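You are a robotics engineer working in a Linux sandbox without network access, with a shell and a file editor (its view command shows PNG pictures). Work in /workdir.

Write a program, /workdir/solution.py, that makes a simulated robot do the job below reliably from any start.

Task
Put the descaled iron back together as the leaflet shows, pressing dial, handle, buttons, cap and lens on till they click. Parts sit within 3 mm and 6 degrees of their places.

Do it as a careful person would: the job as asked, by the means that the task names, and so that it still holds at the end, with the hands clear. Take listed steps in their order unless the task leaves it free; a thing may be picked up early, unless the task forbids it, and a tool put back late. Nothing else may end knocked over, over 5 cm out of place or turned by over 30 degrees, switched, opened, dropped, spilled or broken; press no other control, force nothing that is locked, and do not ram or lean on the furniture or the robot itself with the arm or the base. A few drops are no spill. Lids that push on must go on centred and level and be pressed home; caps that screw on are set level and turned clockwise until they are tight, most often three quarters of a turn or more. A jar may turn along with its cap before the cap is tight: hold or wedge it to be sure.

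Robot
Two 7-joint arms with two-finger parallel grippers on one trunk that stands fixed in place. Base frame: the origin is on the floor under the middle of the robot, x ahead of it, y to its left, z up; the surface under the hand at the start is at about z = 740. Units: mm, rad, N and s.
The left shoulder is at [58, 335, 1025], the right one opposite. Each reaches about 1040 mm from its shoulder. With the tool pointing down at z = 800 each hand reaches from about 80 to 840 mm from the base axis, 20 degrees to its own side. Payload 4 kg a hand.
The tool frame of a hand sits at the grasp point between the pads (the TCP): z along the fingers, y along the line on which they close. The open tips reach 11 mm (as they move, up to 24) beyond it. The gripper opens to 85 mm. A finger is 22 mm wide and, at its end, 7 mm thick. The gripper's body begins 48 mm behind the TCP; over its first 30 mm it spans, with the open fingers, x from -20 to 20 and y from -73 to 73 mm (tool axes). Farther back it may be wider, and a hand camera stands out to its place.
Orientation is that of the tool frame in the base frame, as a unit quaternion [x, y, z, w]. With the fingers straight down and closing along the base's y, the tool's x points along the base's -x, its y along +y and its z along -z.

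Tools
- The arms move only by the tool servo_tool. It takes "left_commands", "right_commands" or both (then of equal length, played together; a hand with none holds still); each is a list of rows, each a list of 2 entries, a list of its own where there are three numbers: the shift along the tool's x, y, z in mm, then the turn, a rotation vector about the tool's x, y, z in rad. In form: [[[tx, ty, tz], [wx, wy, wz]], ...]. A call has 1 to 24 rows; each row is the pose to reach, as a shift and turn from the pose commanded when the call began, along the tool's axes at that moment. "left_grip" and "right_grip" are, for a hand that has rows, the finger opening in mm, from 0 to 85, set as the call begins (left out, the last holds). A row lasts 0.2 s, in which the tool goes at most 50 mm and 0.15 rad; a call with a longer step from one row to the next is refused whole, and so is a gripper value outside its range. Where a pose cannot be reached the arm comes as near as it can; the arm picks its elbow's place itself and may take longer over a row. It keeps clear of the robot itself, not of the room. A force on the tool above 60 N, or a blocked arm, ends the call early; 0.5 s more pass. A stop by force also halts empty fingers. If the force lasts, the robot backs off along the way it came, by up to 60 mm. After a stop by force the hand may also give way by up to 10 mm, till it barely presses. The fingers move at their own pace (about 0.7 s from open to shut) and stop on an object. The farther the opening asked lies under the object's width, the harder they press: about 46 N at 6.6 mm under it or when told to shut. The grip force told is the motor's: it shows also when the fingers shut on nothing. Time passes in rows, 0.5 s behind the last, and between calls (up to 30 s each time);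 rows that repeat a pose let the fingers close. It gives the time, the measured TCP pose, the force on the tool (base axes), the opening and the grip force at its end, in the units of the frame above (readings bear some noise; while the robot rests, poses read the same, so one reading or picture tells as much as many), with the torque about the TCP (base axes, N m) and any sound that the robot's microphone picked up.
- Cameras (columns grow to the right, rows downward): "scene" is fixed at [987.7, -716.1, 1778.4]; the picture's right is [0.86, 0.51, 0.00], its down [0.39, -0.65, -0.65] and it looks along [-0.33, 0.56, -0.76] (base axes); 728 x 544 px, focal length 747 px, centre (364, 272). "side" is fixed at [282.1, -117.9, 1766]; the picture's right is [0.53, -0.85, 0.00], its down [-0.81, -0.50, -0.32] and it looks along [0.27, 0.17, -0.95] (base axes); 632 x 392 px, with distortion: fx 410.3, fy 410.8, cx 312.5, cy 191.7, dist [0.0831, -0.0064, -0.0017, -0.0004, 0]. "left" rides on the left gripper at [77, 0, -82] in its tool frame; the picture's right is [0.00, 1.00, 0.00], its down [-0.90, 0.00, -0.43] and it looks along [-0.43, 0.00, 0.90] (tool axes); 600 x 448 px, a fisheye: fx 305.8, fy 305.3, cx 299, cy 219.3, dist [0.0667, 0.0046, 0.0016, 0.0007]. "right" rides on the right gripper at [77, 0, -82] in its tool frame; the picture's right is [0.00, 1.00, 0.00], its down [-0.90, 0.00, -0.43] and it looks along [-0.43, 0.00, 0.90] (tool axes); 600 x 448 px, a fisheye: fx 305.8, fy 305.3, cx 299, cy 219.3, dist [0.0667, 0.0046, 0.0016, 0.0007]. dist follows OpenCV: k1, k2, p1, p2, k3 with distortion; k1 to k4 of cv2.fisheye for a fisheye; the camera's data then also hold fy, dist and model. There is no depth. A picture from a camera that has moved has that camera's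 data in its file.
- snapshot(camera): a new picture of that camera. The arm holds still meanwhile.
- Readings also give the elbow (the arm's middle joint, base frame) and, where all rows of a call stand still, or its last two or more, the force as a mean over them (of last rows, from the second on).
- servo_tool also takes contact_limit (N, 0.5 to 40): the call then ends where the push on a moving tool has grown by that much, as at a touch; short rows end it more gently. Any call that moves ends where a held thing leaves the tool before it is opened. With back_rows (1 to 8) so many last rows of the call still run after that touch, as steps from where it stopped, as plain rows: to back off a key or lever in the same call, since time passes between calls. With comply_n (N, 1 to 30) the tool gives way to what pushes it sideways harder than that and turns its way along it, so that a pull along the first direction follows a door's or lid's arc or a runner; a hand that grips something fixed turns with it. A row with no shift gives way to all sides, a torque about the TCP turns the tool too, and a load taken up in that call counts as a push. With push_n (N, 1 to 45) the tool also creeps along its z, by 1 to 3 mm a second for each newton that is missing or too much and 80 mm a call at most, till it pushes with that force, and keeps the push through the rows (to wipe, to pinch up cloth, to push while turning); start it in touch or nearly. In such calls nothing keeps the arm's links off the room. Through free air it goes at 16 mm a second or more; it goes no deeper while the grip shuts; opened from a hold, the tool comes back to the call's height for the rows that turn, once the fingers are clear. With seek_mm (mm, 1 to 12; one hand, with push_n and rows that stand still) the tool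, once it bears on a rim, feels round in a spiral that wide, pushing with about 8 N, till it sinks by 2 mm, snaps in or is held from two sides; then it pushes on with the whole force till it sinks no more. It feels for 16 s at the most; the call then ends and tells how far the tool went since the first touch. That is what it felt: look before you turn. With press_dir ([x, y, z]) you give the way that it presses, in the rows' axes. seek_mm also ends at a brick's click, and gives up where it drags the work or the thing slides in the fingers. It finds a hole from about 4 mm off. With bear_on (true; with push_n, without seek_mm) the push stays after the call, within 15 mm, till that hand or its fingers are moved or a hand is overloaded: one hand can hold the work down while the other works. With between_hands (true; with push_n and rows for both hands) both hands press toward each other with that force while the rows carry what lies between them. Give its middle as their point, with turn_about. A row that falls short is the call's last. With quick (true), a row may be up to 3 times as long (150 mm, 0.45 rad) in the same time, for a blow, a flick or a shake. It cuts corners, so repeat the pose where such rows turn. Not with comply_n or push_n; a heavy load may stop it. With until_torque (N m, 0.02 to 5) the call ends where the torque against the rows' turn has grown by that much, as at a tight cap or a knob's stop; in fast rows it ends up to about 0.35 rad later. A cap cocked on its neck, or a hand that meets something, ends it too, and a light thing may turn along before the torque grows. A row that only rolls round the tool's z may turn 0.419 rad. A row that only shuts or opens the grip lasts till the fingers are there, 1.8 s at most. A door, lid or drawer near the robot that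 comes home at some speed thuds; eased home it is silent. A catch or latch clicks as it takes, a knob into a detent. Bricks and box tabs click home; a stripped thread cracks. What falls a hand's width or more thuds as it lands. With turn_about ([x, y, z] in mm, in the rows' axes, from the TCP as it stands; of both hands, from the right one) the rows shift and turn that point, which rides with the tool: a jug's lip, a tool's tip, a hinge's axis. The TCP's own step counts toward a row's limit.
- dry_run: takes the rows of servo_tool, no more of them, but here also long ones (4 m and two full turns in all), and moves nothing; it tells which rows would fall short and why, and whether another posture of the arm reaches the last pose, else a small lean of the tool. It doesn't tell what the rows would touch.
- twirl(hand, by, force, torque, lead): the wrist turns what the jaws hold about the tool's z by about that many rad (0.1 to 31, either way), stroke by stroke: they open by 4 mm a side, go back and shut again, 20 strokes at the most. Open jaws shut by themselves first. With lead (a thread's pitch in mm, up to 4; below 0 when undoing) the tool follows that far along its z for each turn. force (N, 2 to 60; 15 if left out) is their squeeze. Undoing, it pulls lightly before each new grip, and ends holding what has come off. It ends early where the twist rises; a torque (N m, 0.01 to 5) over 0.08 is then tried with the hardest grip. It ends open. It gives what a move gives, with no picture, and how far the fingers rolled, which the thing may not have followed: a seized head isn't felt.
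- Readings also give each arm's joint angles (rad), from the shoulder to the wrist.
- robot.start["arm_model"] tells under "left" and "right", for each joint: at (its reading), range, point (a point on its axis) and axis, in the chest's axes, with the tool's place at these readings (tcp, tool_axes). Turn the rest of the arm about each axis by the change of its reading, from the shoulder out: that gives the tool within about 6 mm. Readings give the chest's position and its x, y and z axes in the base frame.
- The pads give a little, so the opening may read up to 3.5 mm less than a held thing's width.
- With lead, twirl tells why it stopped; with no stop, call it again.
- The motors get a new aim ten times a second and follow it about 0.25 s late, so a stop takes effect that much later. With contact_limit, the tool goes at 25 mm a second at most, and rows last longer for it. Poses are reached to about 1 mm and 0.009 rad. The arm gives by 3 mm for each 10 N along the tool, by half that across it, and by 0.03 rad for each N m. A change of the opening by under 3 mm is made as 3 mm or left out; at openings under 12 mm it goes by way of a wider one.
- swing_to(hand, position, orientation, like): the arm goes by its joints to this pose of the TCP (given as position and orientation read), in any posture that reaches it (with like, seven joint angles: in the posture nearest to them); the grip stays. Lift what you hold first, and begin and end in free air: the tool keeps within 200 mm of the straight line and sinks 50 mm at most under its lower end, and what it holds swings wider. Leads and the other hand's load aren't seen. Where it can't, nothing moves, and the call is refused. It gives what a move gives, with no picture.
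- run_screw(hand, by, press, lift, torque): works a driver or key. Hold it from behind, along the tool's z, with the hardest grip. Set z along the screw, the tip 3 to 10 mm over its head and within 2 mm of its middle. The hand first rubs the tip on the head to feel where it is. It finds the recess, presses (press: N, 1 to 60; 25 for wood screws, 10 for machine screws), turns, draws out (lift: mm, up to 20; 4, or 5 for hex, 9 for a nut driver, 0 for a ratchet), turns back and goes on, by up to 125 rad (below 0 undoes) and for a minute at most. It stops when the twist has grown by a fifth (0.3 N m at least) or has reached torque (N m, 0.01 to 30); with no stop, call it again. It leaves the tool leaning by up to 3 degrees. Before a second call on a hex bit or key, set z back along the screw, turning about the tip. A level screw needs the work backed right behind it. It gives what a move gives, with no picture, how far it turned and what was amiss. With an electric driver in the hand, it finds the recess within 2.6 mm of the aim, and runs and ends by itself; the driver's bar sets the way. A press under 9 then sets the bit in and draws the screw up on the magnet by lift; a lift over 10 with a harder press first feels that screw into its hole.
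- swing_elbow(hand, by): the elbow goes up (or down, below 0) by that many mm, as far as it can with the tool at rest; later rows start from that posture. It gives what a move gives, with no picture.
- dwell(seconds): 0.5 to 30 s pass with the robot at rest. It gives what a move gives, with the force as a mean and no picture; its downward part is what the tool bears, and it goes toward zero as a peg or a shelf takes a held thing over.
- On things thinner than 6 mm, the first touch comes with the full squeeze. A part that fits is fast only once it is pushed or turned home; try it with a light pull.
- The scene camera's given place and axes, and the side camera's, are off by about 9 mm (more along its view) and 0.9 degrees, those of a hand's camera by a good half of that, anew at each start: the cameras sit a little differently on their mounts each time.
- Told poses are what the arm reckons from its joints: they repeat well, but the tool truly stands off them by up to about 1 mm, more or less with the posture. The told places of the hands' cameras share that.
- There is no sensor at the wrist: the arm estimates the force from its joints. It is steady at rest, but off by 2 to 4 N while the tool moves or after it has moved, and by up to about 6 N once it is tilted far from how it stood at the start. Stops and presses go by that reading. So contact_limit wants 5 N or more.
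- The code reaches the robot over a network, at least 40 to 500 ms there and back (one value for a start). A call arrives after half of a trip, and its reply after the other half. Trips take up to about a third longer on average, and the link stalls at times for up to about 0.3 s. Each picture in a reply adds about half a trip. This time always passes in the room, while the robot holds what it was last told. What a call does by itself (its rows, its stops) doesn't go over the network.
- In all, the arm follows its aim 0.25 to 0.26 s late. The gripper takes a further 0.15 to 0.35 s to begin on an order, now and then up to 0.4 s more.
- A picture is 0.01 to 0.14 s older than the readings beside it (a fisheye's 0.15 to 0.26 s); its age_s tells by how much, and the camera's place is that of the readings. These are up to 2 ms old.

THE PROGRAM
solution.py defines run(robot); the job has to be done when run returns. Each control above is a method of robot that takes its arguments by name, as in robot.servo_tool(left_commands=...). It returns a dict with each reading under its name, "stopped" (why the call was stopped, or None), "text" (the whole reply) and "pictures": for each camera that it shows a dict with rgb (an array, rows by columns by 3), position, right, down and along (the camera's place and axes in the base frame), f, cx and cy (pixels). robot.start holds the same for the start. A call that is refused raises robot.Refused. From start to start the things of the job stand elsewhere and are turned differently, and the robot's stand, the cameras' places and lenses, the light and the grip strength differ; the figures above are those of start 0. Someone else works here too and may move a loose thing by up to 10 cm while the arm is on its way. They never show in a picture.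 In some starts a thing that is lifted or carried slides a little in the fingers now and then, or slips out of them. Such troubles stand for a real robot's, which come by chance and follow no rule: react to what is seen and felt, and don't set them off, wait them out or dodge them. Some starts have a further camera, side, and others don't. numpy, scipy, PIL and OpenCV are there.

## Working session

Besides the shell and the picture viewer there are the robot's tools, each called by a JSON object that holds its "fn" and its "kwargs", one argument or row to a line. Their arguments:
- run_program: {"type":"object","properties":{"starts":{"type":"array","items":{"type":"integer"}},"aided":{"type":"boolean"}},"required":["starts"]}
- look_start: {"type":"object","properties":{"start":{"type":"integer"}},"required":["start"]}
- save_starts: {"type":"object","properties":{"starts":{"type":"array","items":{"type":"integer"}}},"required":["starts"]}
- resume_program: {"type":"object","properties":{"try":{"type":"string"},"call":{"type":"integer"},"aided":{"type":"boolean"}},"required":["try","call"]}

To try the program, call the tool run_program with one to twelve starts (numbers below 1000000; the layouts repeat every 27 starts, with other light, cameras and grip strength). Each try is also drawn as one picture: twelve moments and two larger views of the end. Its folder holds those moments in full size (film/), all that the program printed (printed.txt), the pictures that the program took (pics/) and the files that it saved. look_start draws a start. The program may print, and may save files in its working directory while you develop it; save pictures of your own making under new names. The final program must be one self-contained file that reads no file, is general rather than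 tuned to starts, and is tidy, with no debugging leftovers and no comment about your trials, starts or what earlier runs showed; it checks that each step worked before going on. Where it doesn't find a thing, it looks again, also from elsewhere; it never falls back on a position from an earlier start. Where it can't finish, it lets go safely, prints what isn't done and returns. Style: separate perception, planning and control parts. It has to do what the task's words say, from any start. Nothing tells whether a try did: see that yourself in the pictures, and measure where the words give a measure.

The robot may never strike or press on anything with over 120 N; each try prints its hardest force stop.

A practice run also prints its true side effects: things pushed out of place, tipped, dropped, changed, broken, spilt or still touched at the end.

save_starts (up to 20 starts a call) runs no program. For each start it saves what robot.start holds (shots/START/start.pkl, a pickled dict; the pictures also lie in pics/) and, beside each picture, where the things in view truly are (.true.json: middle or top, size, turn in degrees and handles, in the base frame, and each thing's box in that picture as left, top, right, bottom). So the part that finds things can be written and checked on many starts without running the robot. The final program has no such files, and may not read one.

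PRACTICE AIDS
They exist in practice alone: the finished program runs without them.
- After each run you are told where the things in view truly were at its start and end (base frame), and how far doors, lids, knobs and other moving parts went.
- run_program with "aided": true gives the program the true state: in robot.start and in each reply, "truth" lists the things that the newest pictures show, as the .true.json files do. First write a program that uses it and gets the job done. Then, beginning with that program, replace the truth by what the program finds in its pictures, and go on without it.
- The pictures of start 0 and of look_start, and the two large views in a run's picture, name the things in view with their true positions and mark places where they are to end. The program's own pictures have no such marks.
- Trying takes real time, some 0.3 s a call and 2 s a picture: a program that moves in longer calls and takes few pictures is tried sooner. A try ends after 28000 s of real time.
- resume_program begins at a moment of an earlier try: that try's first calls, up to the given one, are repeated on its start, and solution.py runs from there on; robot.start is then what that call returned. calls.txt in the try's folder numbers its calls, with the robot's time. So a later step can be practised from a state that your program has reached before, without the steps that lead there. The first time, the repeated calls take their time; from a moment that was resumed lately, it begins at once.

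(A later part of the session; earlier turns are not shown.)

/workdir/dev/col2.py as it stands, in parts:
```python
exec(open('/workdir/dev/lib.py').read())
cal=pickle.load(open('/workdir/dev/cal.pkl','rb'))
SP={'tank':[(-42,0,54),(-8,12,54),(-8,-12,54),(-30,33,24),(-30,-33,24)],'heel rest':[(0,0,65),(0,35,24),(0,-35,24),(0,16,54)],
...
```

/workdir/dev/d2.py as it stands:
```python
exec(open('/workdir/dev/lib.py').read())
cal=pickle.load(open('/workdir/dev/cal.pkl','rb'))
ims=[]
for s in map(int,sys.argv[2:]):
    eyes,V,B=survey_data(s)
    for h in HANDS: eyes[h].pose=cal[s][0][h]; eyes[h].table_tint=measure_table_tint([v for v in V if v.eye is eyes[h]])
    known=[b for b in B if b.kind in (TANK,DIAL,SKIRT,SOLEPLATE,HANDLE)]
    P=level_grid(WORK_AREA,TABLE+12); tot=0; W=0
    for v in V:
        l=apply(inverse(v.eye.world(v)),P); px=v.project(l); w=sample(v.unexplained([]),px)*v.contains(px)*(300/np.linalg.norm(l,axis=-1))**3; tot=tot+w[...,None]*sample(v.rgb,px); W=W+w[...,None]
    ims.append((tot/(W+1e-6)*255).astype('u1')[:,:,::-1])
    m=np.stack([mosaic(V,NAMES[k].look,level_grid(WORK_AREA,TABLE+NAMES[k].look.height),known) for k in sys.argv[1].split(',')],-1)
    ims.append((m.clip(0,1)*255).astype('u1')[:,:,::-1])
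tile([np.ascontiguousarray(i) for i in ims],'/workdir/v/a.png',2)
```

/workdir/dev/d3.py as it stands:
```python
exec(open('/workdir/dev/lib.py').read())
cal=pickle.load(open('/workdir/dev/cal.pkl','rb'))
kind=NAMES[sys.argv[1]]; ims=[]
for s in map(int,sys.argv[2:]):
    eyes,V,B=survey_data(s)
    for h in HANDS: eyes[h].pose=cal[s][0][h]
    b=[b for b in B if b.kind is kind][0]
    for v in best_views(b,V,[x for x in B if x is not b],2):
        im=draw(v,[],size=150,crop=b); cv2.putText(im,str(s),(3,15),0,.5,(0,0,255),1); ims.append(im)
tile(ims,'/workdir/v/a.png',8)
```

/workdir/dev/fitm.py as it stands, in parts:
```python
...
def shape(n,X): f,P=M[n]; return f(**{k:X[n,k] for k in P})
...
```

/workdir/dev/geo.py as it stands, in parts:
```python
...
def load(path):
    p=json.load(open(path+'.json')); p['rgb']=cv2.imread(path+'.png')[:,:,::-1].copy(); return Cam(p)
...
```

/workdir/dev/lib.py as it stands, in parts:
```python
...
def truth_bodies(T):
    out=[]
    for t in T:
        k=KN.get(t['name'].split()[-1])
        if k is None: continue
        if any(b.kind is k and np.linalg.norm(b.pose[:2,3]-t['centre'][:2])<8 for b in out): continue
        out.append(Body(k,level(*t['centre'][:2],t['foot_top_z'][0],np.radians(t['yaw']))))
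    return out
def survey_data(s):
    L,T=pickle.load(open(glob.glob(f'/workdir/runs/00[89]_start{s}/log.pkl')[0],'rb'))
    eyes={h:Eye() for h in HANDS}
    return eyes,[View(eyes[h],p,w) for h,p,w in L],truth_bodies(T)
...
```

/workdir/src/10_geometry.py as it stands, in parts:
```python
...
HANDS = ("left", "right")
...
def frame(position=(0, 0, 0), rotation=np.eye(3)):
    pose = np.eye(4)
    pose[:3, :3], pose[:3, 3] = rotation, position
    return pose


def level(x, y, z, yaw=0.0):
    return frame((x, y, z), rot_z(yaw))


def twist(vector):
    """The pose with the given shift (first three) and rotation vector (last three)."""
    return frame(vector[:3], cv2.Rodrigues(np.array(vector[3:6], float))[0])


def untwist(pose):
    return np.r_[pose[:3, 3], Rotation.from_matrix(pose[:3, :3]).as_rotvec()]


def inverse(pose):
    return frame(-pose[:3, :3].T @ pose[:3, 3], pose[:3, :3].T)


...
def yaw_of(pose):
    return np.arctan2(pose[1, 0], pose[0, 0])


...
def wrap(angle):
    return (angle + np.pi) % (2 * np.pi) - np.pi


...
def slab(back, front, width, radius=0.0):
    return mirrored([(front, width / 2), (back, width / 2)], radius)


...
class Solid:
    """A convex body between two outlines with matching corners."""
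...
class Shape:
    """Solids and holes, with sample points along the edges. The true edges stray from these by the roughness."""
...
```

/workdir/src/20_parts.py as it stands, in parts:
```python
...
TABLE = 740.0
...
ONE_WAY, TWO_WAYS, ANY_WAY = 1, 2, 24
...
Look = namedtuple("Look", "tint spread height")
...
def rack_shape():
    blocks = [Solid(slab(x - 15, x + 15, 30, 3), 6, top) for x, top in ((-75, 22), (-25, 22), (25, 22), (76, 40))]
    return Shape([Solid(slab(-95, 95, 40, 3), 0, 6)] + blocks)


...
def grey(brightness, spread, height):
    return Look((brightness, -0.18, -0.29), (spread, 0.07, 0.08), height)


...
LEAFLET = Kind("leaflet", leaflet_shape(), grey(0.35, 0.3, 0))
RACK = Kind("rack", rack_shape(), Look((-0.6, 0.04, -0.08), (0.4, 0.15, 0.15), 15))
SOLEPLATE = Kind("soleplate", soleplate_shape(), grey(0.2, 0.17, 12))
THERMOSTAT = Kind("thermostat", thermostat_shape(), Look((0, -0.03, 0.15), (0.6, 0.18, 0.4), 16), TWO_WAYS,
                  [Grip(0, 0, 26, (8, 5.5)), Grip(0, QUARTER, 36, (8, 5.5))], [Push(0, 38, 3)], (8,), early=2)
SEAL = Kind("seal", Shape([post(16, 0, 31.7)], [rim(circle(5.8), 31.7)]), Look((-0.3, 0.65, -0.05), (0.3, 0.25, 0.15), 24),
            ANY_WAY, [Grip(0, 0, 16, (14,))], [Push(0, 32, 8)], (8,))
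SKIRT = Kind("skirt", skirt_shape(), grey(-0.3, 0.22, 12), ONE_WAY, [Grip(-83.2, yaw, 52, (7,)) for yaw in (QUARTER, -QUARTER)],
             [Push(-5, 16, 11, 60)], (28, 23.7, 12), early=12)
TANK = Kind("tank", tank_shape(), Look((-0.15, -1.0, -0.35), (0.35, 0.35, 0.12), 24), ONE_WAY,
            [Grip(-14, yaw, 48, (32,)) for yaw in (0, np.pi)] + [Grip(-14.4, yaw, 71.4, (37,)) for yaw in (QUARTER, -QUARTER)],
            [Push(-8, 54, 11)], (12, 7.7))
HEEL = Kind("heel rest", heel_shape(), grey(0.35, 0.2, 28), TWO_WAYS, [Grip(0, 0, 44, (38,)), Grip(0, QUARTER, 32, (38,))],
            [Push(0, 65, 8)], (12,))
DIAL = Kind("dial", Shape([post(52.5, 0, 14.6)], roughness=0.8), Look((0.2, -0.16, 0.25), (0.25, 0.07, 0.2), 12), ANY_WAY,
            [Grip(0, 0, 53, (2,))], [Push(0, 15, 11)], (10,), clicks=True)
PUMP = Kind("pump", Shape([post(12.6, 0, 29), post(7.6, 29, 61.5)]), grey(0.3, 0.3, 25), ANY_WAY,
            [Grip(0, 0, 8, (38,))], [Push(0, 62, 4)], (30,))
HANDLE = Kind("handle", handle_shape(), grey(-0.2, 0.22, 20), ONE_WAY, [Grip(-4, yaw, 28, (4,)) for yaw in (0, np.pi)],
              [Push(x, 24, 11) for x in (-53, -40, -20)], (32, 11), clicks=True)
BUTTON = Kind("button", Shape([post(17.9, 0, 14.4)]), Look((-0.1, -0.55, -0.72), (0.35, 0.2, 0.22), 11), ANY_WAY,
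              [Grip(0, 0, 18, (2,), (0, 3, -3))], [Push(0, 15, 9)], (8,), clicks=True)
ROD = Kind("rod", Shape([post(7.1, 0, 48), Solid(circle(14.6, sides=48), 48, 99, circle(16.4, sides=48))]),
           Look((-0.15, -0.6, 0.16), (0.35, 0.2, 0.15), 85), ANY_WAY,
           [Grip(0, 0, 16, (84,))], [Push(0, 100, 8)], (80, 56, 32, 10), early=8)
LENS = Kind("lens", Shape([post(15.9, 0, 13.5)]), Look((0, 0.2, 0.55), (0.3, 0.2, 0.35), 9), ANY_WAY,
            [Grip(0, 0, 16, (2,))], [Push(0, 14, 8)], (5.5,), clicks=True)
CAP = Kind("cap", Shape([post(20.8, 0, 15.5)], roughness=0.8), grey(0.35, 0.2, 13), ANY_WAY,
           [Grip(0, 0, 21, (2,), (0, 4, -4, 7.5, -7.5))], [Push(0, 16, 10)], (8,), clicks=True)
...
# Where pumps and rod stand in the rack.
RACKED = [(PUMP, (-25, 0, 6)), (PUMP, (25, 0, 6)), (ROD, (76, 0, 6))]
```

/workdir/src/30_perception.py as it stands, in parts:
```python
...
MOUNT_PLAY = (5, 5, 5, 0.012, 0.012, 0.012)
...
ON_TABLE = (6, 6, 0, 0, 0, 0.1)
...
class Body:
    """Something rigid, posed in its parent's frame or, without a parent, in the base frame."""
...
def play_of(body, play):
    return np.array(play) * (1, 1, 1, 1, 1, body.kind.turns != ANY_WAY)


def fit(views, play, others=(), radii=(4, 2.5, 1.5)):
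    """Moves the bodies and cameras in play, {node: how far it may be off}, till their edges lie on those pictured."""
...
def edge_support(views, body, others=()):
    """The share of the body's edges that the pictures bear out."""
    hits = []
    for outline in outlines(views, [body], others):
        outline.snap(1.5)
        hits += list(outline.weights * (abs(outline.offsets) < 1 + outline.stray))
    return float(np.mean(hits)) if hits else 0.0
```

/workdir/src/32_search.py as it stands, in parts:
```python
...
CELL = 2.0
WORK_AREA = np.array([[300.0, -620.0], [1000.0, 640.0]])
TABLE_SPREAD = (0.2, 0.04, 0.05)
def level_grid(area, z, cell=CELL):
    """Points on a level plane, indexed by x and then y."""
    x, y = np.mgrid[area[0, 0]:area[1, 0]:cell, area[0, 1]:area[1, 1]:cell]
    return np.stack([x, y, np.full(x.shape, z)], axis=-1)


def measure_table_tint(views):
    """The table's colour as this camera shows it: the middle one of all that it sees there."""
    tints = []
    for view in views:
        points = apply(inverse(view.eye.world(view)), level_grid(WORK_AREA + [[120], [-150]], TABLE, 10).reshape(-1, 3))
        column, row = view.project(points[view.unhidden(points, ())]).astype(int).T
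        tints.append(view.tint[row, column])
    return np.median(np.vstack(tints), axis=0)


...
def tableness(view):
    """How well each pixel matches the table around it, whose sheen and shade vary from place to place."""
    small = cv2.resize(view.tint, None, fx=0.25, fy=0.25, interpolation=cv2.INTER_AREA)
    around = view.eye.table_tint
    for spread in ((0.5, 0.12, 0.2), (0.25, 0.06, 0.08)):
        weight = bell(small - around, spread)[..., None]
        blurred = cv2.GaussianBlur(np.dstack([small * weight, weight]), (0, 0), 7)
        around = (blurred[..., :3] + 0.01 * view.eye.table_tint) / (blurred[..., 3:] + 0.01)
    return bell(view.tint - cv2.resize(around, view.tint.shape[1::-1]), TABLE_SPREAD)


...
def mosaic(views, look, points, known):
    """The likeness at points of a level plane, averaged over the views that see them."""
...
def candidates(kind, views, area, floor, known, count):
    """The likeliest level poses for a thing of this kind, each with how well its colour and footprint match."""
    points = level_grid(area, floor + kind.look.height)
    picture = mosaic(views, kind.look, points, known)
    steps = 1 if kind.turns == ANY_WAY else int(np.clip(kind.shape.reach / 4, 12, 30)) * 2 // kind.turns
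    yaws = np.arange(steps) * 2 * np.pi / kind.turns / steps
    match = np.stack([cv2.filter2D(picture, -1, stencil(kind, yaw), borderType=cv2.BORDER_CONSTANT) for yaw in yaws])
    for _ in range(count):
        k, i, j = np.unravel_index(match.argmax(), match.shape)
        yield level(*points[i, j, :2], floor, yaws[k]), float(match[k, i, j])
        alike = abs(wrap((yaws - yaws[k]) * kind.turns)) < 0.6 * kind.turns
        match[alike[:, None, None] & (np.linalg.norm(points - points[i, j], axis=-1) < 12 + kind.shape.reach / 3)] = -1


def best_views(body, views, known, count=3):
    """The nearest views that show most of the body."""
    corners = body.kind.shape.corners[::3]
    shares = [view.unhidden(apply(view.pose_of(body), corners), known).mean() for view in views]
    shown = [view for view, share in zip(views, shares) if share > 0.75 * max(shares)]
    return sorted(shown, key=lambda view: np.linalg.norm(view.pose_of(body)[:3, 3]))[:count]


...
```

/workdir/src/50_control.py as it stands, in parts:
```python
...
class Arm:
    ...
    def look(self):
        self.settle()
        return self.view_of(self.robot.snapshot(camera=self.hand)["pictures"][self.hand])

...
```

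```bash
cd /workdir && python3 - <<'EOF'
import re
p='src/20_parts.py'; s=open(p).read()
s=s.replace('''    blocks = [Solid(slab(x - 15, x + 15, 30, 3), 6, top) for x, top in ((-75, 22), (-25, 22), (25, 22), (76, 40))]
    return Shape([Solid(slab(-95, 95, 40, 3), 0, 6)] + blocks)''','''    """The rack, with its origin under the rod."""
    blocks = [Solid(slab(x - 15, x + 15, 30, 3), 6, top) for x, top in ((-151, 22), (-101, 22), (-51, 22), (0, 40))]
    return Shape([Solid(slab(-171, 19, 40, 3), 0, 6)] + blocks)''')
s=s.replace("Look((0, -0.03, 0.15), (0.6, 0.18, 0.4), 16)","Look((-0.05, 0.03, 0.45), (0.35, 0.15, 0.25), 19)")
s=s.replace("RACKED = [(PUMP, (-25, 0, 6)), (PUMP, (25, 0, 6)), (ROD, (76, 0, 6))]","RACKED = [(PUMP, (-101, 0, 6)), (PUMP, (-51, 0, 6)), (ROD, (0, 0, 6))]")
s=s.replace("Look((-0.15, -0.6, 0.16), (0.35, 0.2, 0.15), 85)","Look((-0.1, -0.6, 0.16), (0.4, 0.2, 0.17), 85)")
s=s.replace("Look((-0.6, 0.04, -0.08), (0.4, 0.15, 0.15), 15)","Look((-0.65, 0.05, -0.05), (0.35, 0.12, 0.14), 15)")
s=s.replace("grey(0.35, 0.2, 28)","grey(0.3, 0.3, 28)")
open(p,'w').write(s)
p='src/32_search.py'; s=open(p).read()
s=s.replace("WORK_AREA = np.array([[300.0, -620.0], [1000.0, 640.0]])","WORK_AREA = np.array([[320.0, -580.0], [940.0, 580.0]])")
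s=s.replace("WORK_AREA + [[120], [-150]]","WORK_AREA + [[100], [-90]]")
s=s.replace('''    points = level_grid(area, floor + kind.look.height)
    picture = mosaic(views, kind.look, points, known)
''','''    pad = int((kind.shape.reach + 16) / CELL)
    points = level_grid(area + [[-pad * CELL], [pad * CELL]], floor + kind.look.height)
    picture = mosaic(views, kind.look, points, known)
''')
s=s.replace('''    for _ in range(count):
        k, i, j''','''    match, points = match[:, pad:-pad, pad:-pad], points[pad:-pad, pad:-pad]
    for _ in range(count):
        k, i, j''')
s=s.replace('''def measure_table_tint''','''def around(pose, distance):
    return pose[:2, 3] + np.array([[-distance], [distance]])


def measure_table_tint''')
s=s.replace('''    around = view.eye.table_tint
''','''    local = view.eye.table_tint
''').replace("small - around","small - local").replace("        around = (blurred","        local = (blurred").replace("cv2.resize(around,","cv2.resize(local,")
open(p,'w').write(s)
p='dev/lib.py'; s=open(p).read()
s=s.replace('''        out.append(Body(k,level(*t['centre'][:2],t['foot_top_z'][0],np.radians(t['yaw']))))''','''        out.append(Body(k,level(*t['centre'][:2],t['foot_top_z'][0],np.radians(t['yaw']))@frame((76*(k is RACK),0,0))))''')
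open(p,'w').write(s)
EOF
cat > dev/d1.py <<'EOF'
exec(open('/workdir/dev/lib.py').read())
cal=pickle.load(open('/workdir/dev/cal.pkl','rb'))
def report(kind,V,known,B,area=WORK_AREA,floor=TABLE):
    t0=time.time(); rows=[]
    T=[b for b in B if b.kind is kind]
    for n,(pose,match) in enumerate(candidates(kind,V,area,floor,known,4)):
        fitted=[]
        for view in best_views(Body(kind,pose),V,known):
            body=Body(kind,pose); fit([view],{body:play_of(body,ON_TABLE)},known,(14,7,3,2)); fitted.append((edge_support([view],body,known),untwist(inverse(pose)@body.pose)))
        sup=np.mean([f[0] for f in fitted] or 0); p=pose@twist(np.median([f[1] for f in fitted],axis=0)) if fitted else pose
        ok=any(np.linalg.norm((p-b.pose)[:2,3])<16 and (kind.turns==ANY_WAY or abs(wrap((yaw_of(p)-yaw_of(b.pose))*kind.turns))<0.2*kind.turns) for b in T)
        rows.append((match+sup,match,sup,ok,p,n))
    rows.sort(key=lambda r:-r[0]); good=[r for r in rows if r[3]]; bad=[r for r in rows if not r[3]]
    if kind is LEAFLET: good,bad=rows[:1],rows[1:]
    txt='%s %s/%s'%(kind.name[:4],'%d+%d%s'%(good[0][1]*100,good[0][2]*100,"'"*good[0][5]) if good else 'NONE','%d+%d'%(bad[0][1]*100,bad[0][2]*100) if bad else '-')
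    if not rows[0][3] and kind is not LEAFLET: txt+='!!!%s'%[(r[4][:2,3].round().tolist(),round(np.degrees(yaw_of(r[4])))) for r in rows[:2]]+'%s %d'%(T[0].pose[:2,3],np.degrees(yaw_of(T[0].pose)))
    return (good or rows)[0][4],txt
for s in map(int,sys.argv[1:]):
    t0=time.time(); eyes,V,B=survey_data(s); known=[]; out=[]
    for e in eyes.values(): e.table_tint=measure_table_tint([v for v in V if v.eye is e])
    for k in (DIAL,SKIRT,SOLEPLATE,HANDLE):
        p,t=report(k,V,known,B); known.append(Body(k,p)); out.append(t)
    fit(V,{**{b:play_of(b,ON_TABLE) for b in known},**{e:MOUNT_PLAY for e in eyes.values()}},known,(14,14,8,4,2.5))
    out.append('dM %.1f'%max(np.linalg.norm((eyes[h].pose-cal[s][0][h])[:3,3]) for h in HANDS))
    for k in (LEAFLET,TANK,HEEL,ROD,RACK,SEAL,BUTTON,BUTTON,THERMOSTAT,LENS,CAP):
        p,t=report(k,V,known,B,around(p,6) if k is RACK else WORK_AREA+[[0,0],[100*(k is LEAFLET),0]],TABLE+6*(k is ROD)); known.append(Body(k,p)); out.append(t)
        if k is RACK: known+=[Body(kk,p@frame(pl)) for kk,pl in RACKED[:2]]
    print(s,'%ds'%(time.time()-t0),' '.join(out),flush=True)
EOF
(python3 dev/d1.py 0 1 2 3 4 5 6 > /tmp/a.txt 2>&1 &  python3 dev/d1.py 7 8 9 10 11 12 13 > /tmp/b.txt 2>&1; wait); cat /tmp/a.txt /tmp/b.txt
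```

```text
0 28s dial 67+96/- skir 66+79/44+29 sole 66+67/46+23 hand 65+85/56+38 dM 0.4 leaf 46+69/34+60 tank 40+53'/41+14 heel 54+50/54+28 rod 25+62/9+34 rack 29+33/5+17 seal 52+89/22+19 butt 62+97/4+30 butt 62+95/4+30 ther 38+78/34+41 lens 46+96/24+25 cap 71+93/45+33
1 30s dial 51+97/- skir 59+75/40+25 sole 62+52/45+24 hand 51+81/47+41 dM 0.4 leaf 43+63'/35+57 tank 50+66/42+19 heel 61+48/35+18 rod 31+58/6+28 rack 29+62/10+15 seal 53+87/22+21 butt 65+99/7+63 butt 62+98/7+63 ther NONE/36+55!!![([561.0, -107.0], 70), ([561.0, -107.0], 35)][ 562. -108.] -128 lens 39+76/20+35 cap 70+92/32+39
2 29s dial 67+97/- skir 59+96/38+29 sole 69+65/46+27 hand 62+91/51+40 dM 0.9 leaf 45+79/35+60 tank 47+76/41+18 heel 59+47/37+37 rod 30+66/9+32 rack 32+68/6+19 seal 54+90/21+28 butt 65+99/4+58 butt 56+99/4+58 ther 37+80'/36+47 lens 42+92/20+20 cap 71+93/48+24
3 28s dial 61+98/- skir 64+66/38+54 sole 67+50/47+22 hand 65+77/58+39 dM 0.1 leaf 30+79'/26+51 tank 52+74/44+26 heel NONE/36+31!!![([918.0, -97.0], 81), ([898.0, -102.0], 103)][549. 469.] 146 rod 38+63/5+35 rack 30+72/6+12 seal 57+94/19+24 butt 70+95/5+25 butt 65+99/4+29 ther 38+83/34+51 lens 54+94/16+35 cap 35+85/20+34
4 31s dial 73+97/21+28 skir 66+94/44+27 sole 65+63/46+23 hand 70+90/58+36 dM 0.6 leaf 36+63/36+40 tank 53+74/45+16 heel 55+52'/57+27 rod 30+57/4+29 rack 31+59/6+16 seal 56+94/21+16 butt 67+100/3+54 butt 66+97/3+54 ther 31+80/26+45 lens 48+98/18+28 cap 66+88/46+24
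5 26s dial 70+99/- skir 67+84/44+28 sole 68+65/47+23 hand 73+84/59+35 dM 0.4 leaf 44+88/34+59 tank 55+59/49+23 heel 56+28/43+36 rod 23+62/6+31 rack 33+64/8+14 seal 55+87/18+19 butt 64+98/5+50 butt 61+96/5+50 ther 38+81/36+46 lens 46+83/18+21 cap 68+90/53+44
6 28s dial 53+97/- skir 58+77/38+30 sole 65+53/45+20 hand 57+67/50+34 dM 0.3 leaf 48+98/36+65 tank 53+67/46+18 heel 49+43/46+14 rod 38+71/7+38 rack 30+57/10+10 seal 56+91/22+14 butt 67+94/6+52 butt 59+94/6+52 ther 27+81'/26+40 lens 32+79/21+19 cap 74+95/44+21
7 28s dial 68+93/- skir 62+69/41+32 sole 64+46/45+21 hand 63+69/53+37 dM 0.2 leaf 36+58'/35+19 tank 49+74/43+24 heel 54+52'/58+17 rod 38+61/7+27 rack 27+38/7+17 seal 57+90/13+27 butt 70+96/7+53 butt 55+98/7+53 ther NONE/32+56!!![([499.0, -254.0], 12), ([499.0, -254.0], 153)][ 498. -253.] 170 lens 35+80/16+34 cap 70+85/39+34
8 30s dial 63+94/- skir 63+56/41+25 sole 64+52/42+25 hand 55+65/49+37 dM 0.7 leaf 46+76'/35+53 tank 58+67/47+22 heel 64+49/60+28 rod 34+52/5+30 rack 27+63/7+17 seal 55+91/16+20 butt 60+98'/5+57 butt 61+96/5+57 ther 37+82/33+45 lens 55+96/22+33 cap 70+92/50+20
9 29s dial 74+90/- skir 61+91/40+25 sole 69+71/46+26 hand 65+87/55+36 dM 0.5 leaf 44+88/32+65 tank 31+62/31+18 heel 63+54/57+27 rod 33+54/3+7 rack 28+44/4+20 seal 51+82/15+23 butt 72+94/4+48 butt 66+97/4+48 ther 32+64/30+42 lens 53+95/18+50 cap 72+90/40+32
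10 28s dial 45+96/- skir 58+74/39+26 sole 65+49/43+23 hand 65+76/54+38 dM 0.4 leaf 50+77/37+56 tank 50+59/46+22 heel 60+50/48+16 rod 39+62/7+31 rack 30+31/9+16 seal 50+87/20+29 butt 65+94/7+47 butt 56+95/7+47 ther 26+63/25+41 lens 26+81/23+45 cap 71+88/48+23
11 31s dial 54+93/- skir 63+57/42+28 sole 67+56/47+21 hand 62+75/52+37 dM 0.7 leaf 48+78'/36+61 tank 56+62/44+20 heel 65+41/57+29 rod 41+62/5+37 rack 31+36/7+21 seal 58+96/24+26 butt 63+93/5+43 butt 59+97/5+43 ther 31+66/27+46 lens 54+99/19+49 cap 71+89/47+18
12 26s dial 64+99/- skir 65+60/38+50 sole 67+63/45+24 hand 69+77/43+51 dM 0.5 leaf 49+88/36+56 tank 43+76/40+23 heel 56+47/52+29 rod 41+59/10+29 rack 29+69/8+19 seal 60+95/17+20 butt 65+99/5+59 butt 61+98/5+59 ther NONE/29+48!!![([401.0, -253.0], 123), ([402.0, -253.0], 17)][ 401. -252.] -38 lens 36+91/21+21 cap 71+91/41+22
13 26s dial 61+97/21+25 skir 64+76/38+32 sole 62+57/42+27 hand 64+51/55+28 dM 0.6 leaf 38+74'/31+22 tank 55+73/41+23 heel 60+50/49+25 rod 31+61/3+36 rack 27+33/8+13 seal 56+96/18+25 butt 66+97/3+64 butt 62+97/3+64 ther 37+83/34+49 lens 38+82/17+23 cap 68+92/40+32
```

```bash
cd /workdir && python3 dev/d2.py "heel rest,thermostat,cap" 3 && cp v/a.png v/b.png && python3 dev/d3.py "heel rest" 0 3 4 5 6 7 8 11 && python3 -c "
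import cv2,numpy as np
a=cv2.imread('/workdir/v/a.png');b=cv2.imread('/workdir/v/b.png');b=cv2.resize(b,(1200,int(b.shape[0]*1200/b.shape[1])));cv2.imwrite('/workdir/v/a.png',np.vstack([a,b]))"
```

```text
(no output)
```

View /workdir/v/a.png

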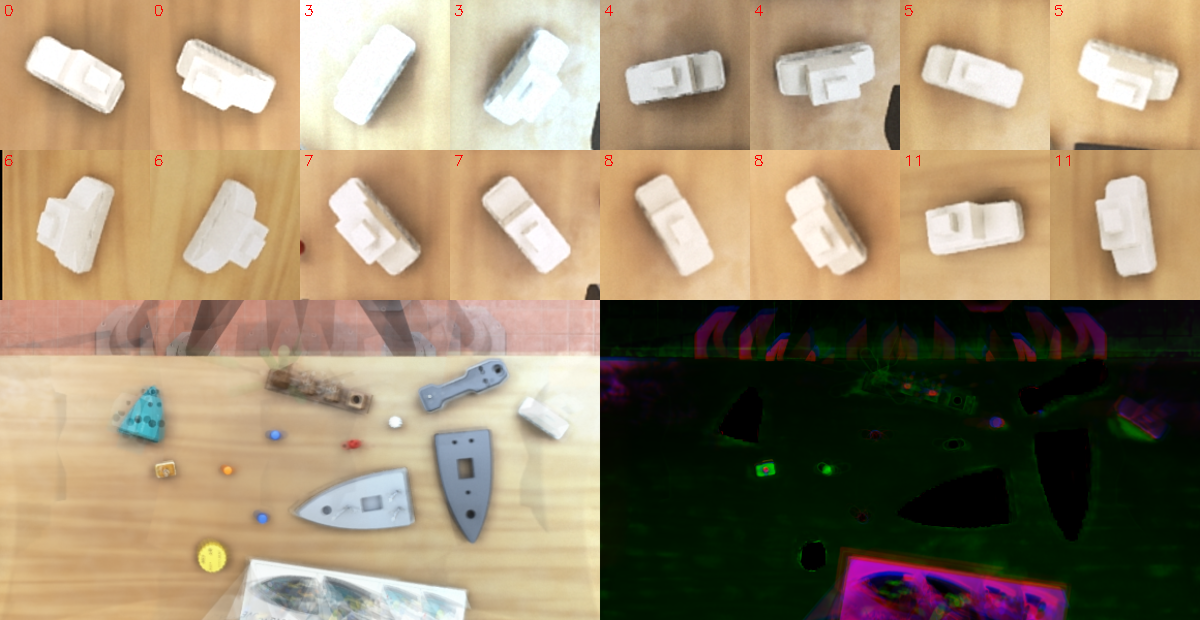

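```bash
cd /workdir
cut -c1-150 runs/012_start0/log.txt | head -150; cat dev/t_x.py
```

```text
## thermostat right cost11 tilt-14 early2 slide0 c33 t62
  loc [12] [ 0.   0.2  0.   0.   0.  -4.8] sup0.80
  loc [12, 13] [ 0.   0.  -0.2  0.   0.   4.6] sup0.81
    c41 r 7.0 w50.3 miss [-0.3  0.7 -0.7] z770.2 F [-1. -0.  1.] 
    c42 r w36.0 miss [-0.5  0.6 -0.1] z770.8 F [-1. -1.  1.] 
  held 14 [-0.3  0.5 -0.2  0.4 -0.7 -3.2] sup0.82 w 36.0
  iron [15] [ 1.2 -0.2  0.5 -0.5  0.2  2.8] sup 76
  held 16 [-0.   0.   0.1  0.1 -0.1 -0.9] sup0.83 w 36.0
  iron [15, 16] [ 0.1  0.2 -0.3  0.1  0.5  2.3] sup 72
    c53 r 7.0 w36.0 miss [0.1 0.2 0.5] z2.5 F [-0.  0.  2.] 
  FEEL thermostat calls 1 gap2.5 click False
    c59 l w0.0 miss [ 1.4  0.6 -0.4] z831.9 F [-1. -1. -0.] 
  iron [17] [-1.3 -0.2  0.   0.5 -1.1  5.7] sup 74 79
    c62 l 7.0 w0.0 miss [-0.2  0.2 10. ] z809.3 F [1. 1. 1.] TOUCH
    c63 l 15 w0.0 miss [ 0.7 -0.2 14.8] z809.3 F [-0.  0.  1.] TOUCH
    c64 l 28 w0.0 miss [ 0.7 -0.3 23.1] z809.2 F [-1. -1.  3.] TOUCH
  PRESS thermostat gap0.9 click False
## seal right cost1 tilt-7 early0 slide0 c65 t111
  loc [18] [-0.  -1.3  0.   0.   0.   0. ] sup0.97
  loc [18, 19] [-0.  -0.1 -0.1  0.   0.   0. ] sup0.94
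    c74 r 7.0 w29.6 miss [ 0.1  0.7 -0.3] z777.6 F [-2. -1.  1.] 
    c75 r w12.4 miss [ 0.   0.7 -0.1] z777.8 F [-2. -1.  1.] 
  held 20 [-0.3  0.2 -0.2  0.  -0.4  0. ] sup0.68 w 12.4
  iron [21] [  1.5   0.1   0.3  -1.    0.7 -11.8] sup 66 89
  held 22 [-0.1  0.2 -0.1  0.  -0.3  0. ] sup0.52 w 12.4
  iron [21, 22] [-0.1 -0.1  0.   0.9 -0.1  3.6] sup 66 80
    c85 r 7.0 w12.4 miss [ 0.4  0.2 11.4] z4.4 F [ 0. -1.  0.] TOUCH
    c86 r 15 w12.4 miss [0.1 0.1 9.8] z0.1 F [-3. -3. 12.] 
  FEEL seal calls 2 gap0.1 click False
    c87 r w21.2 miss [0.  0.1 9.8] z786.2 F [-0. -1.  2.] 
    c88 r w21.2 miss [ 0.  -0.3 -8.5] z812.7 F [-0. -0.  0.] 
    c90 r w0.0 miss [ 0.3  0.4 -0.1] z825.8 F [-0.  0.  0.] 
  iron [23] [-0.5  0.8 -0.3  0.   0.   6.3] sup 72 70 93
    c93 r 7.0 w0.0 miss [-0.1 -0.1 10.1] z804.7 F [-1. -2.  1.] TOUCH
    c94 r 15 w0.0 miss [-0.   0.2 14.1] z804.0 F [-2. -2.  2.] TOUCH
  PRESS seal gap0.4 click False
## skirt left cost21 tilt-0 early8 slide0 c95 t132
  loc [24] [-0.2 -0.5  0.   0.   0.  -0. ] sup0.94
  loc [24, 25] [-0.1  0.1  0.3  0.   0.  -0.6] sup0.92
    c103 l 7.0 w66.5 miss [-0.1 -0.5  0.5] z767.4 F [-2.  0. -0.] 
    c104 l w51.7 miss [ 0.  -0.4  0.8] z767.7 F [ 1. -0. -1.] 
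  held 26 [ 0.   0.4 -0.3 -0.5  3.  -0.5] sup0.81 w 51.7
  iron [27] [-1.3 -0.2  0.2  0.1  0.3  3.6] sup 69 80 85
  held 28 [ 0.   0.  -0.2  0.1  2.9  1.1] sup0.82 w 51.7
  iron [27, 28] [-0.2 -0.   0.2  0.  -0.   0.9] sup 67 81 82
    c114 l 7.0 w51.7 miss [-0.1 -0.  -0.4] z7.6 F [-1. -1. -0.] 
  FEEL skirt calls 1 gap7.6 click False
  iron [29] [-0.2 -0.3  0.  -0.4  0.5 -1.8] sup 75 89 64 87
    c122 l 7.0 w60.9 miss [0.7 0.6 8.5] z790.2 F [-1.  1.  2.] TOUCH
  PRESS skirt gap-0.5 click False
## tank right cost3 tilt-14 early0 slide0 c123 t182
  loc [30] [0.4 0.4 0.  0.  0.  1. ] sup0.80
  loc [30, 31] [ 0.   0.2  0.   0.   0.  -0.8] sup0.82
    c131 r 7.0 w62.1 miss [-0.  -0.2 -0.4] z793.1 F [0. 0. 1.] 
    c132 r w47.9 miss [-0.  -0.1  0.1] z793.6 F [0. 1. 1.] 
  held 32 [-0.1  0.3  0.1  0.3  3.2 -2.2] sup0.76 w 47.9
  iron [33] [ 0.8  0.9 -0.9  0.1 -0.9 -7.1] sup 69 83 0 82
  held 34 [ 0.  -0.1  0.   0.4  1.  -0.7] sup0.73 w 47.9
  iron [33, 34] [ 0.3 -0.   0.2  0.2  0.1 -0.8] sup 73 78 0 79
    c143 r 7.0 w47.9 miss [0.5 0.1 7. ] z0.0 F [-0.  0.  1.] TOUCH
  FEEL tank calls 1 gap0.0 click False
    c147 r w0.0 miss [ 0.3  0.3 -0.2] z871.4 F [-1. -1.  0.] 
  iron [35] [ 0.6  0.1 -0.2  0.5 -0.7  7.3] sup 66 93 0 69 74
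    c150 r 7.0 w0.0 miss [ 0.1 -0.5 10.5] z850.8 F [-2. -1.  2.] TOUCH
    c151 r 15 w0.0 miss [ 0.  -0.4 15.3] z850.9 F [-2. -1.  2.] TOUCH
    c152 r 28 w0.0 miss [ 0.2 -0.5 23.7] z850.8 F [-3. -2.  3.] TOUCH
    c153 r 40 w0.0 miss [ 0.1 -0.7 31.5] z850.8 F [-3. -2.  4.] TOUCH
  PRESS tank gap1.5 click False
## heel rest left cost1 tilt-7 early0 slide0 c154 t233
  loc [36] [ 0.5  0.1  0.   0.   0.  -4.5] sup0.68
  loc [36, 37] [ 0.1 -0.2 -0.1  0.   0.   2.2] sup0.63
    c162 l 7.0 w46.8 miss [ 0.4  0.3 -0.3] z800.7 F [0. 0. 1.] 
    c163 l w32.0 miss [ 0.2  0.4 -0.4] z800.6 F [ 2. -0.  0.] 
  held 38 [ 0.2 -0.3  0.5 -0.4 -7.7  3.1] sup0.46 w 32.0
  iron [39] [-1.6 -0.3  0.7 -0.6  1.1 -4.4] sup 69 70 0 83 72
  held 40 [-0.  -0.1  0.2 -0.5 -5.5  1.2] sup0.51 w 32.0
  iron [39, 40] [-0.1 -0.   0.   0.6  0.1  6.5] sup 54 79 0 78 72
    c173 l 7.0 w32.0 miss [ 0.8 -0.1  5.9] z-1.1 F [-0.  0.  1.] TOUCH
  FEEL heel rest calls 1 gap-1.1 click False
    c177 l w0.0 miss [-0.5  0.3 -0.8] z881.6 F [ 1.  0. -2.] 
  iron [41] [-0.1  0.4 -0.2  0.5 -0.8  2.4] sup 67 79 0 77 72 63
    c180 l 7.0 w0.0 miss [0.1 0.3 9.3] z860.5 F [-0.  1.  2.] TOUCH
  PRESS heel rest gap0.3 click False
## dial left cost1 tilt-7 early0 slide0 c181 t330
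  loc [42] [ 0.9 -0.4  0.   0.   0.   0. ] sup0.81
  loc [42, 43] [0.  0.2 0.  0.  0.  0. ] sup0.68
    c188 l 7.0 w67.7 miss [ 0.2 -0.3 -0.5] z762.2 F [ 0. -0.  0.] 
    c189 l w54.1 miss [ 0.6 -0.3  0.2] z762.9 F [ 0. -0.  1.] 
  held 44 [-0.   0.2 -0.3 -0.1  1.9 -0.1] sup0.49 w 54.1
    c193 l w54.1 miss [ 0.3 -0.4  6.2] z859.2 F [-1. -0.  8.] 
  iron [45] [ 0.  -0.2 -0.1 -1.1  0.8 -3.8] sup 0 89 0 80 73 55
    c198 l w54.1 miss [-2.1 -0.6 -9.6] z807.3 F [0. 0. 2.] 
  held 46 [ 0.2 -0.  -0.1  0.  -0.4  0.1] sup0.16 w 54.1
  iron [45, 46] [-0.1  0.1  0.3 -0.3 -0.4  0. ] sup 0 89 0 83 78 44
    c201 l 7.0 w54.1 miss [ 0.5  0.2 16.3] z9.3 F [ 1. -2. -0.] TOUCH
    c202 l 7.0 w54.1 miss [ 0.   0.4 16. ] z9.0 F [ 2. -1. -1.] TOUCH
    c203 l 7.0 w54.1 miss [ 0.1 -0.3 15.6] z8.6 F [ 1. -2. -0.] TOUCH
    c204 l 7.0 w54.1 miss [ 0.4 -0.5 15.5] z8.5 F [ 3. -1.  1.] TOUCH
    c205 l 7.0 w54.1 miss [-0.2  0.4 14.1] z7.1 F [ 2. -0. -1.] TOUCH
    c206 l 15 w54.1 miss [ 0.6  0.1 14.4] z4.6 F [ 0. -2. -2.] TOUCH
    c207 l 25 w54.1 miss [ 0.1 -0.6 18.8] z2.5 F [-0. -2. -2.] TOUCH
  FEEL dial calls 7 gap2.5 click False
    c211 l w0.0 miss [-0.1  1.3 -0.5] z835.2 F [ 1.  1. -1.] 
  iron [47] [-0.7  0.2  0.   0.1  0.5 -0.7] sup 0 0 0 91 90 58 68
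    c214 l 7.0 w0.0 miss [ 0.2 -0.7 10.1] z815.0 F [-1.  0.  2.] TOUCH
    c215 l 15 w0.0 miss [ 0.5 -0.6 14.9] z815.0 F [-0. -1.  2.] TOUCH
    c216 l 28 w0.0 miss [ 0.8 -0.9 22.1] z813.8 F [-0. -1.  3.] heard: snap | TOUCH
  PRESS dial gap-0.1 click True
## pump left cost1 tilt-7 early0 slide0 c217 t389
  loc [48] [-0.5 -0.4  0.   0.   0.   0. ] sup0.80
  loc [48, 49] [-0.1  0.1 -0.2  0.   0.   0. ] sup0.86
    c224 l 7.0 w21.9 miss [ 0.2  0.5 -0.6] z807.2 F [-0.  0.  1.] 
    c225 l w8.0 miss [ 0.2  0.4 -0.4] z807.4 F [-0.  0.  1.] 
  held 50 [-0.2  0.3 -0.  -0.  -8.2 -0.1] sup0.84 w 8.0
  iron [51] [ 0.1  0.2 -0.3 -0.  -0.4 -0.4] sup 48 0 0 70 83 60 85
  held 52 [-0.1 -0.  -0.2  0.3 -1.5  0.3] sup0.85 w 8.0
  iron [51, 52] [ 0.  -0.1  0.2  0.5 -0.3  0.6] sup 64 0 0 65 75 60 86
    c235 l 7.0 w8.0 miss [-0.4  0.  30.8] z23.8 F [-1. -1. -1.] TOUCH
    c236 l 15 w8.0 miss [ 0.4 -0.7  9.5] z-0.2 F [-2.  2. 10.] 
  FEEL pump calls 2 gap-0.2 click False
    c237 l w12.4 miss [ 0.4 -0.6  9.6] z857.5 F [ 2.  0. -1.] 
    c238 l w12.4 miss [-0.1 -0.1 -7.7] z884.8 F [ 0. -0. -2.] 
    c240 l w0.0 miss [ 0.2  0.  -1.2] z901.8 F [1. 0. 0.] 
  iron [53] [ 0.   0.2 -0.3 -0.4  0.7  1.3] sup 78 0 0 67 65 55 91 89
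    c243 l 7.0 w0.0 miss [ 0.9 -0.1 10.1] z881.7 F [-0.  1.  0.] TOUCH
    c244 l 15 w0.0 miss [ 0.5  0.1 14.9] z881.7 F [-2. -2. -0.] TOUCH
    c245 l 28 w0.0 miss [ 1.1  0.3 23.2] z881.6 F [-1.  0.  2.] TOUCH
    c246 l 40 w0.0 miss [ 3.4 -1.  31.4] z882.0 F [0. 0. 4.] TOUCH
  PRESS pump gap1.4 click False
## pump left cost1 tilt-7 early0 slide0 c247 t436
    c248 l w21.9 miss [ 2.5  0.4 -5.4] z922.6 F [ 1. -1.  0.] 
  loc [54] [-0.9 -0.4  0.   0.   0.   0. ] sup0.87
  loc [54, 55] [-0.1 -0.1 -0.2  0.   0.   0. ] sup0.86
    c255 l 7.0 w21.9 miss [0.3 0.2 0.1] z807.9 F [ 1. -1.  1.] 
    c256 l w8.0 miss [0.3 0.2 0.2] z808.0 F [ 1. -2.  1.] 
  held 56 [-0.2  0.1 -0.1 -0.3 -4.1 -0.2] sup0.78 w 8.0
  iron [57] [ 0.  -0.3 -0.3 -1.2  0.6 -0.5] sup 100 0 0 93 84 58 87 78
  held 58 [-0.1  0.1 -0.1 -0.  -5.9  0.2] sup0.86 w 8.0
  iron [57, 58] [ 0.1  0.2  0.1  1.1 -0.4  3.5] sup 54 0 0 82 80 57 83 65
    c266 l 7.0 w8.0 miss [-0.3  0.1 34.8] z27.8 F [ 2. -1. -2.] TOUCH
    c267 l 15 w8.0 miss [ 0.3 -0.4  9.4] z-0.4 F [-3.  1. 12.] 
  FEEL pump calls 2 gap-0.4 click False
    c268 l w13.3 miss [ 0.3 -0.5  9.4] z857.5 F [ 1. -1.  1.] 
    c269 l w13.3 miss [-0.5  0.9 -8.3] z884.2 F [ 0. -1. -1.] 
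    c271 l w0.0 miss [ 0.3 -0.4  0.3] z902.9 F [ 1. -1. -0.] 
  iron [59] [-0.2  0.2  0.2  0.2 -0.7  0.3] sup 53 0 0 69 71 54 76 92 77
    c274 l 7.0 w0.0 miss [-0.2 -0.3  9.6] z881.3 F [ 0. -1.  0.] TOUCH
  PRESS pump gap0.6 click False
## handle left cost1 tilt7 early0 slide0 c275 t476
  loc [60] [ 0.   0.1  0.   0.   0.  -1.1] sup0.91

np.set_printoptions(suppress=True,precision=1,linewidth=200)
def run(robot):
    h='left'
    st=dict(robot.start); 
    r=robot.snapshot(camera=h); robot.start.update(robot.dwell(seconds=0.5)); robot.start['pictures']=r['pictures']
    a=Arm(robot,h)
    def truth():
        T=robot.snapshot(camera='scene')['truth']
        print([(t['name'].split()[-1],t['centre'],t['yaw'],t['tilt'],t['foot_top_z']) for t in T if t['name'].split()[-1] in('handle','rest')]); return [t for t in T if 'handle' in t['name']][0]
    t=truth(); H=level(*t['centre'][:2],826+24,np.radians(t['yaw']))
    def show(tag):
        print(tag,a.pose[:3,3],a.reading('contact_force'),[l for l in a.reply['text'].split('\n') if l.startswith('heard')])
    def goto(x,y=0,w=0):
        p=frame(apply(H,[x,y,36]),a.aim[:3,:3]); a.follow([at_height(a.aim,p[2,3]),p],grip=w); a.settle(); return p
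    def heights():
        out=[]
        for x,y in ((-80,0),(-54,0),(-4,0),(25,0),(55,18),(55,-18)):
            p=goto(x,y); a.lower(shifted(p,z=-20),5,pace=1.5); a.settle(); out.append(round(a.pose[2,3],1))
        print('heights',out)
    heights()
    for x,fs in ((-54,(15,22,30,38,45)),):
        p=goto(x); a.lower(shifted(p,z=-30)); show('touch x=%d'%x); c=False
        for f in fs:
            g=shifted(a.aim,z=-0.6*(f-a.reading('contact_force')[2])); a.servo([g]*4); a.aim=g; show(f); c=a.heard_click()
            if c: break
            for d in ((1,0),(-1,0),(0,1),(0,-1)):
                a.servo([shifted(g,*(H[:3,:3]@[d[0]*2.5,d[1]*2.5,0]))]*2+[g]); a.aim=g; c=a.heard_click()
                if c: show(d); break
            if c: break
        a.reply=robot.servo_tool(left_commands=[[[0,0,-50],[0,0,0]]]*3); a.settle(); a.aim=a.pose
        truth()
    heights()
```

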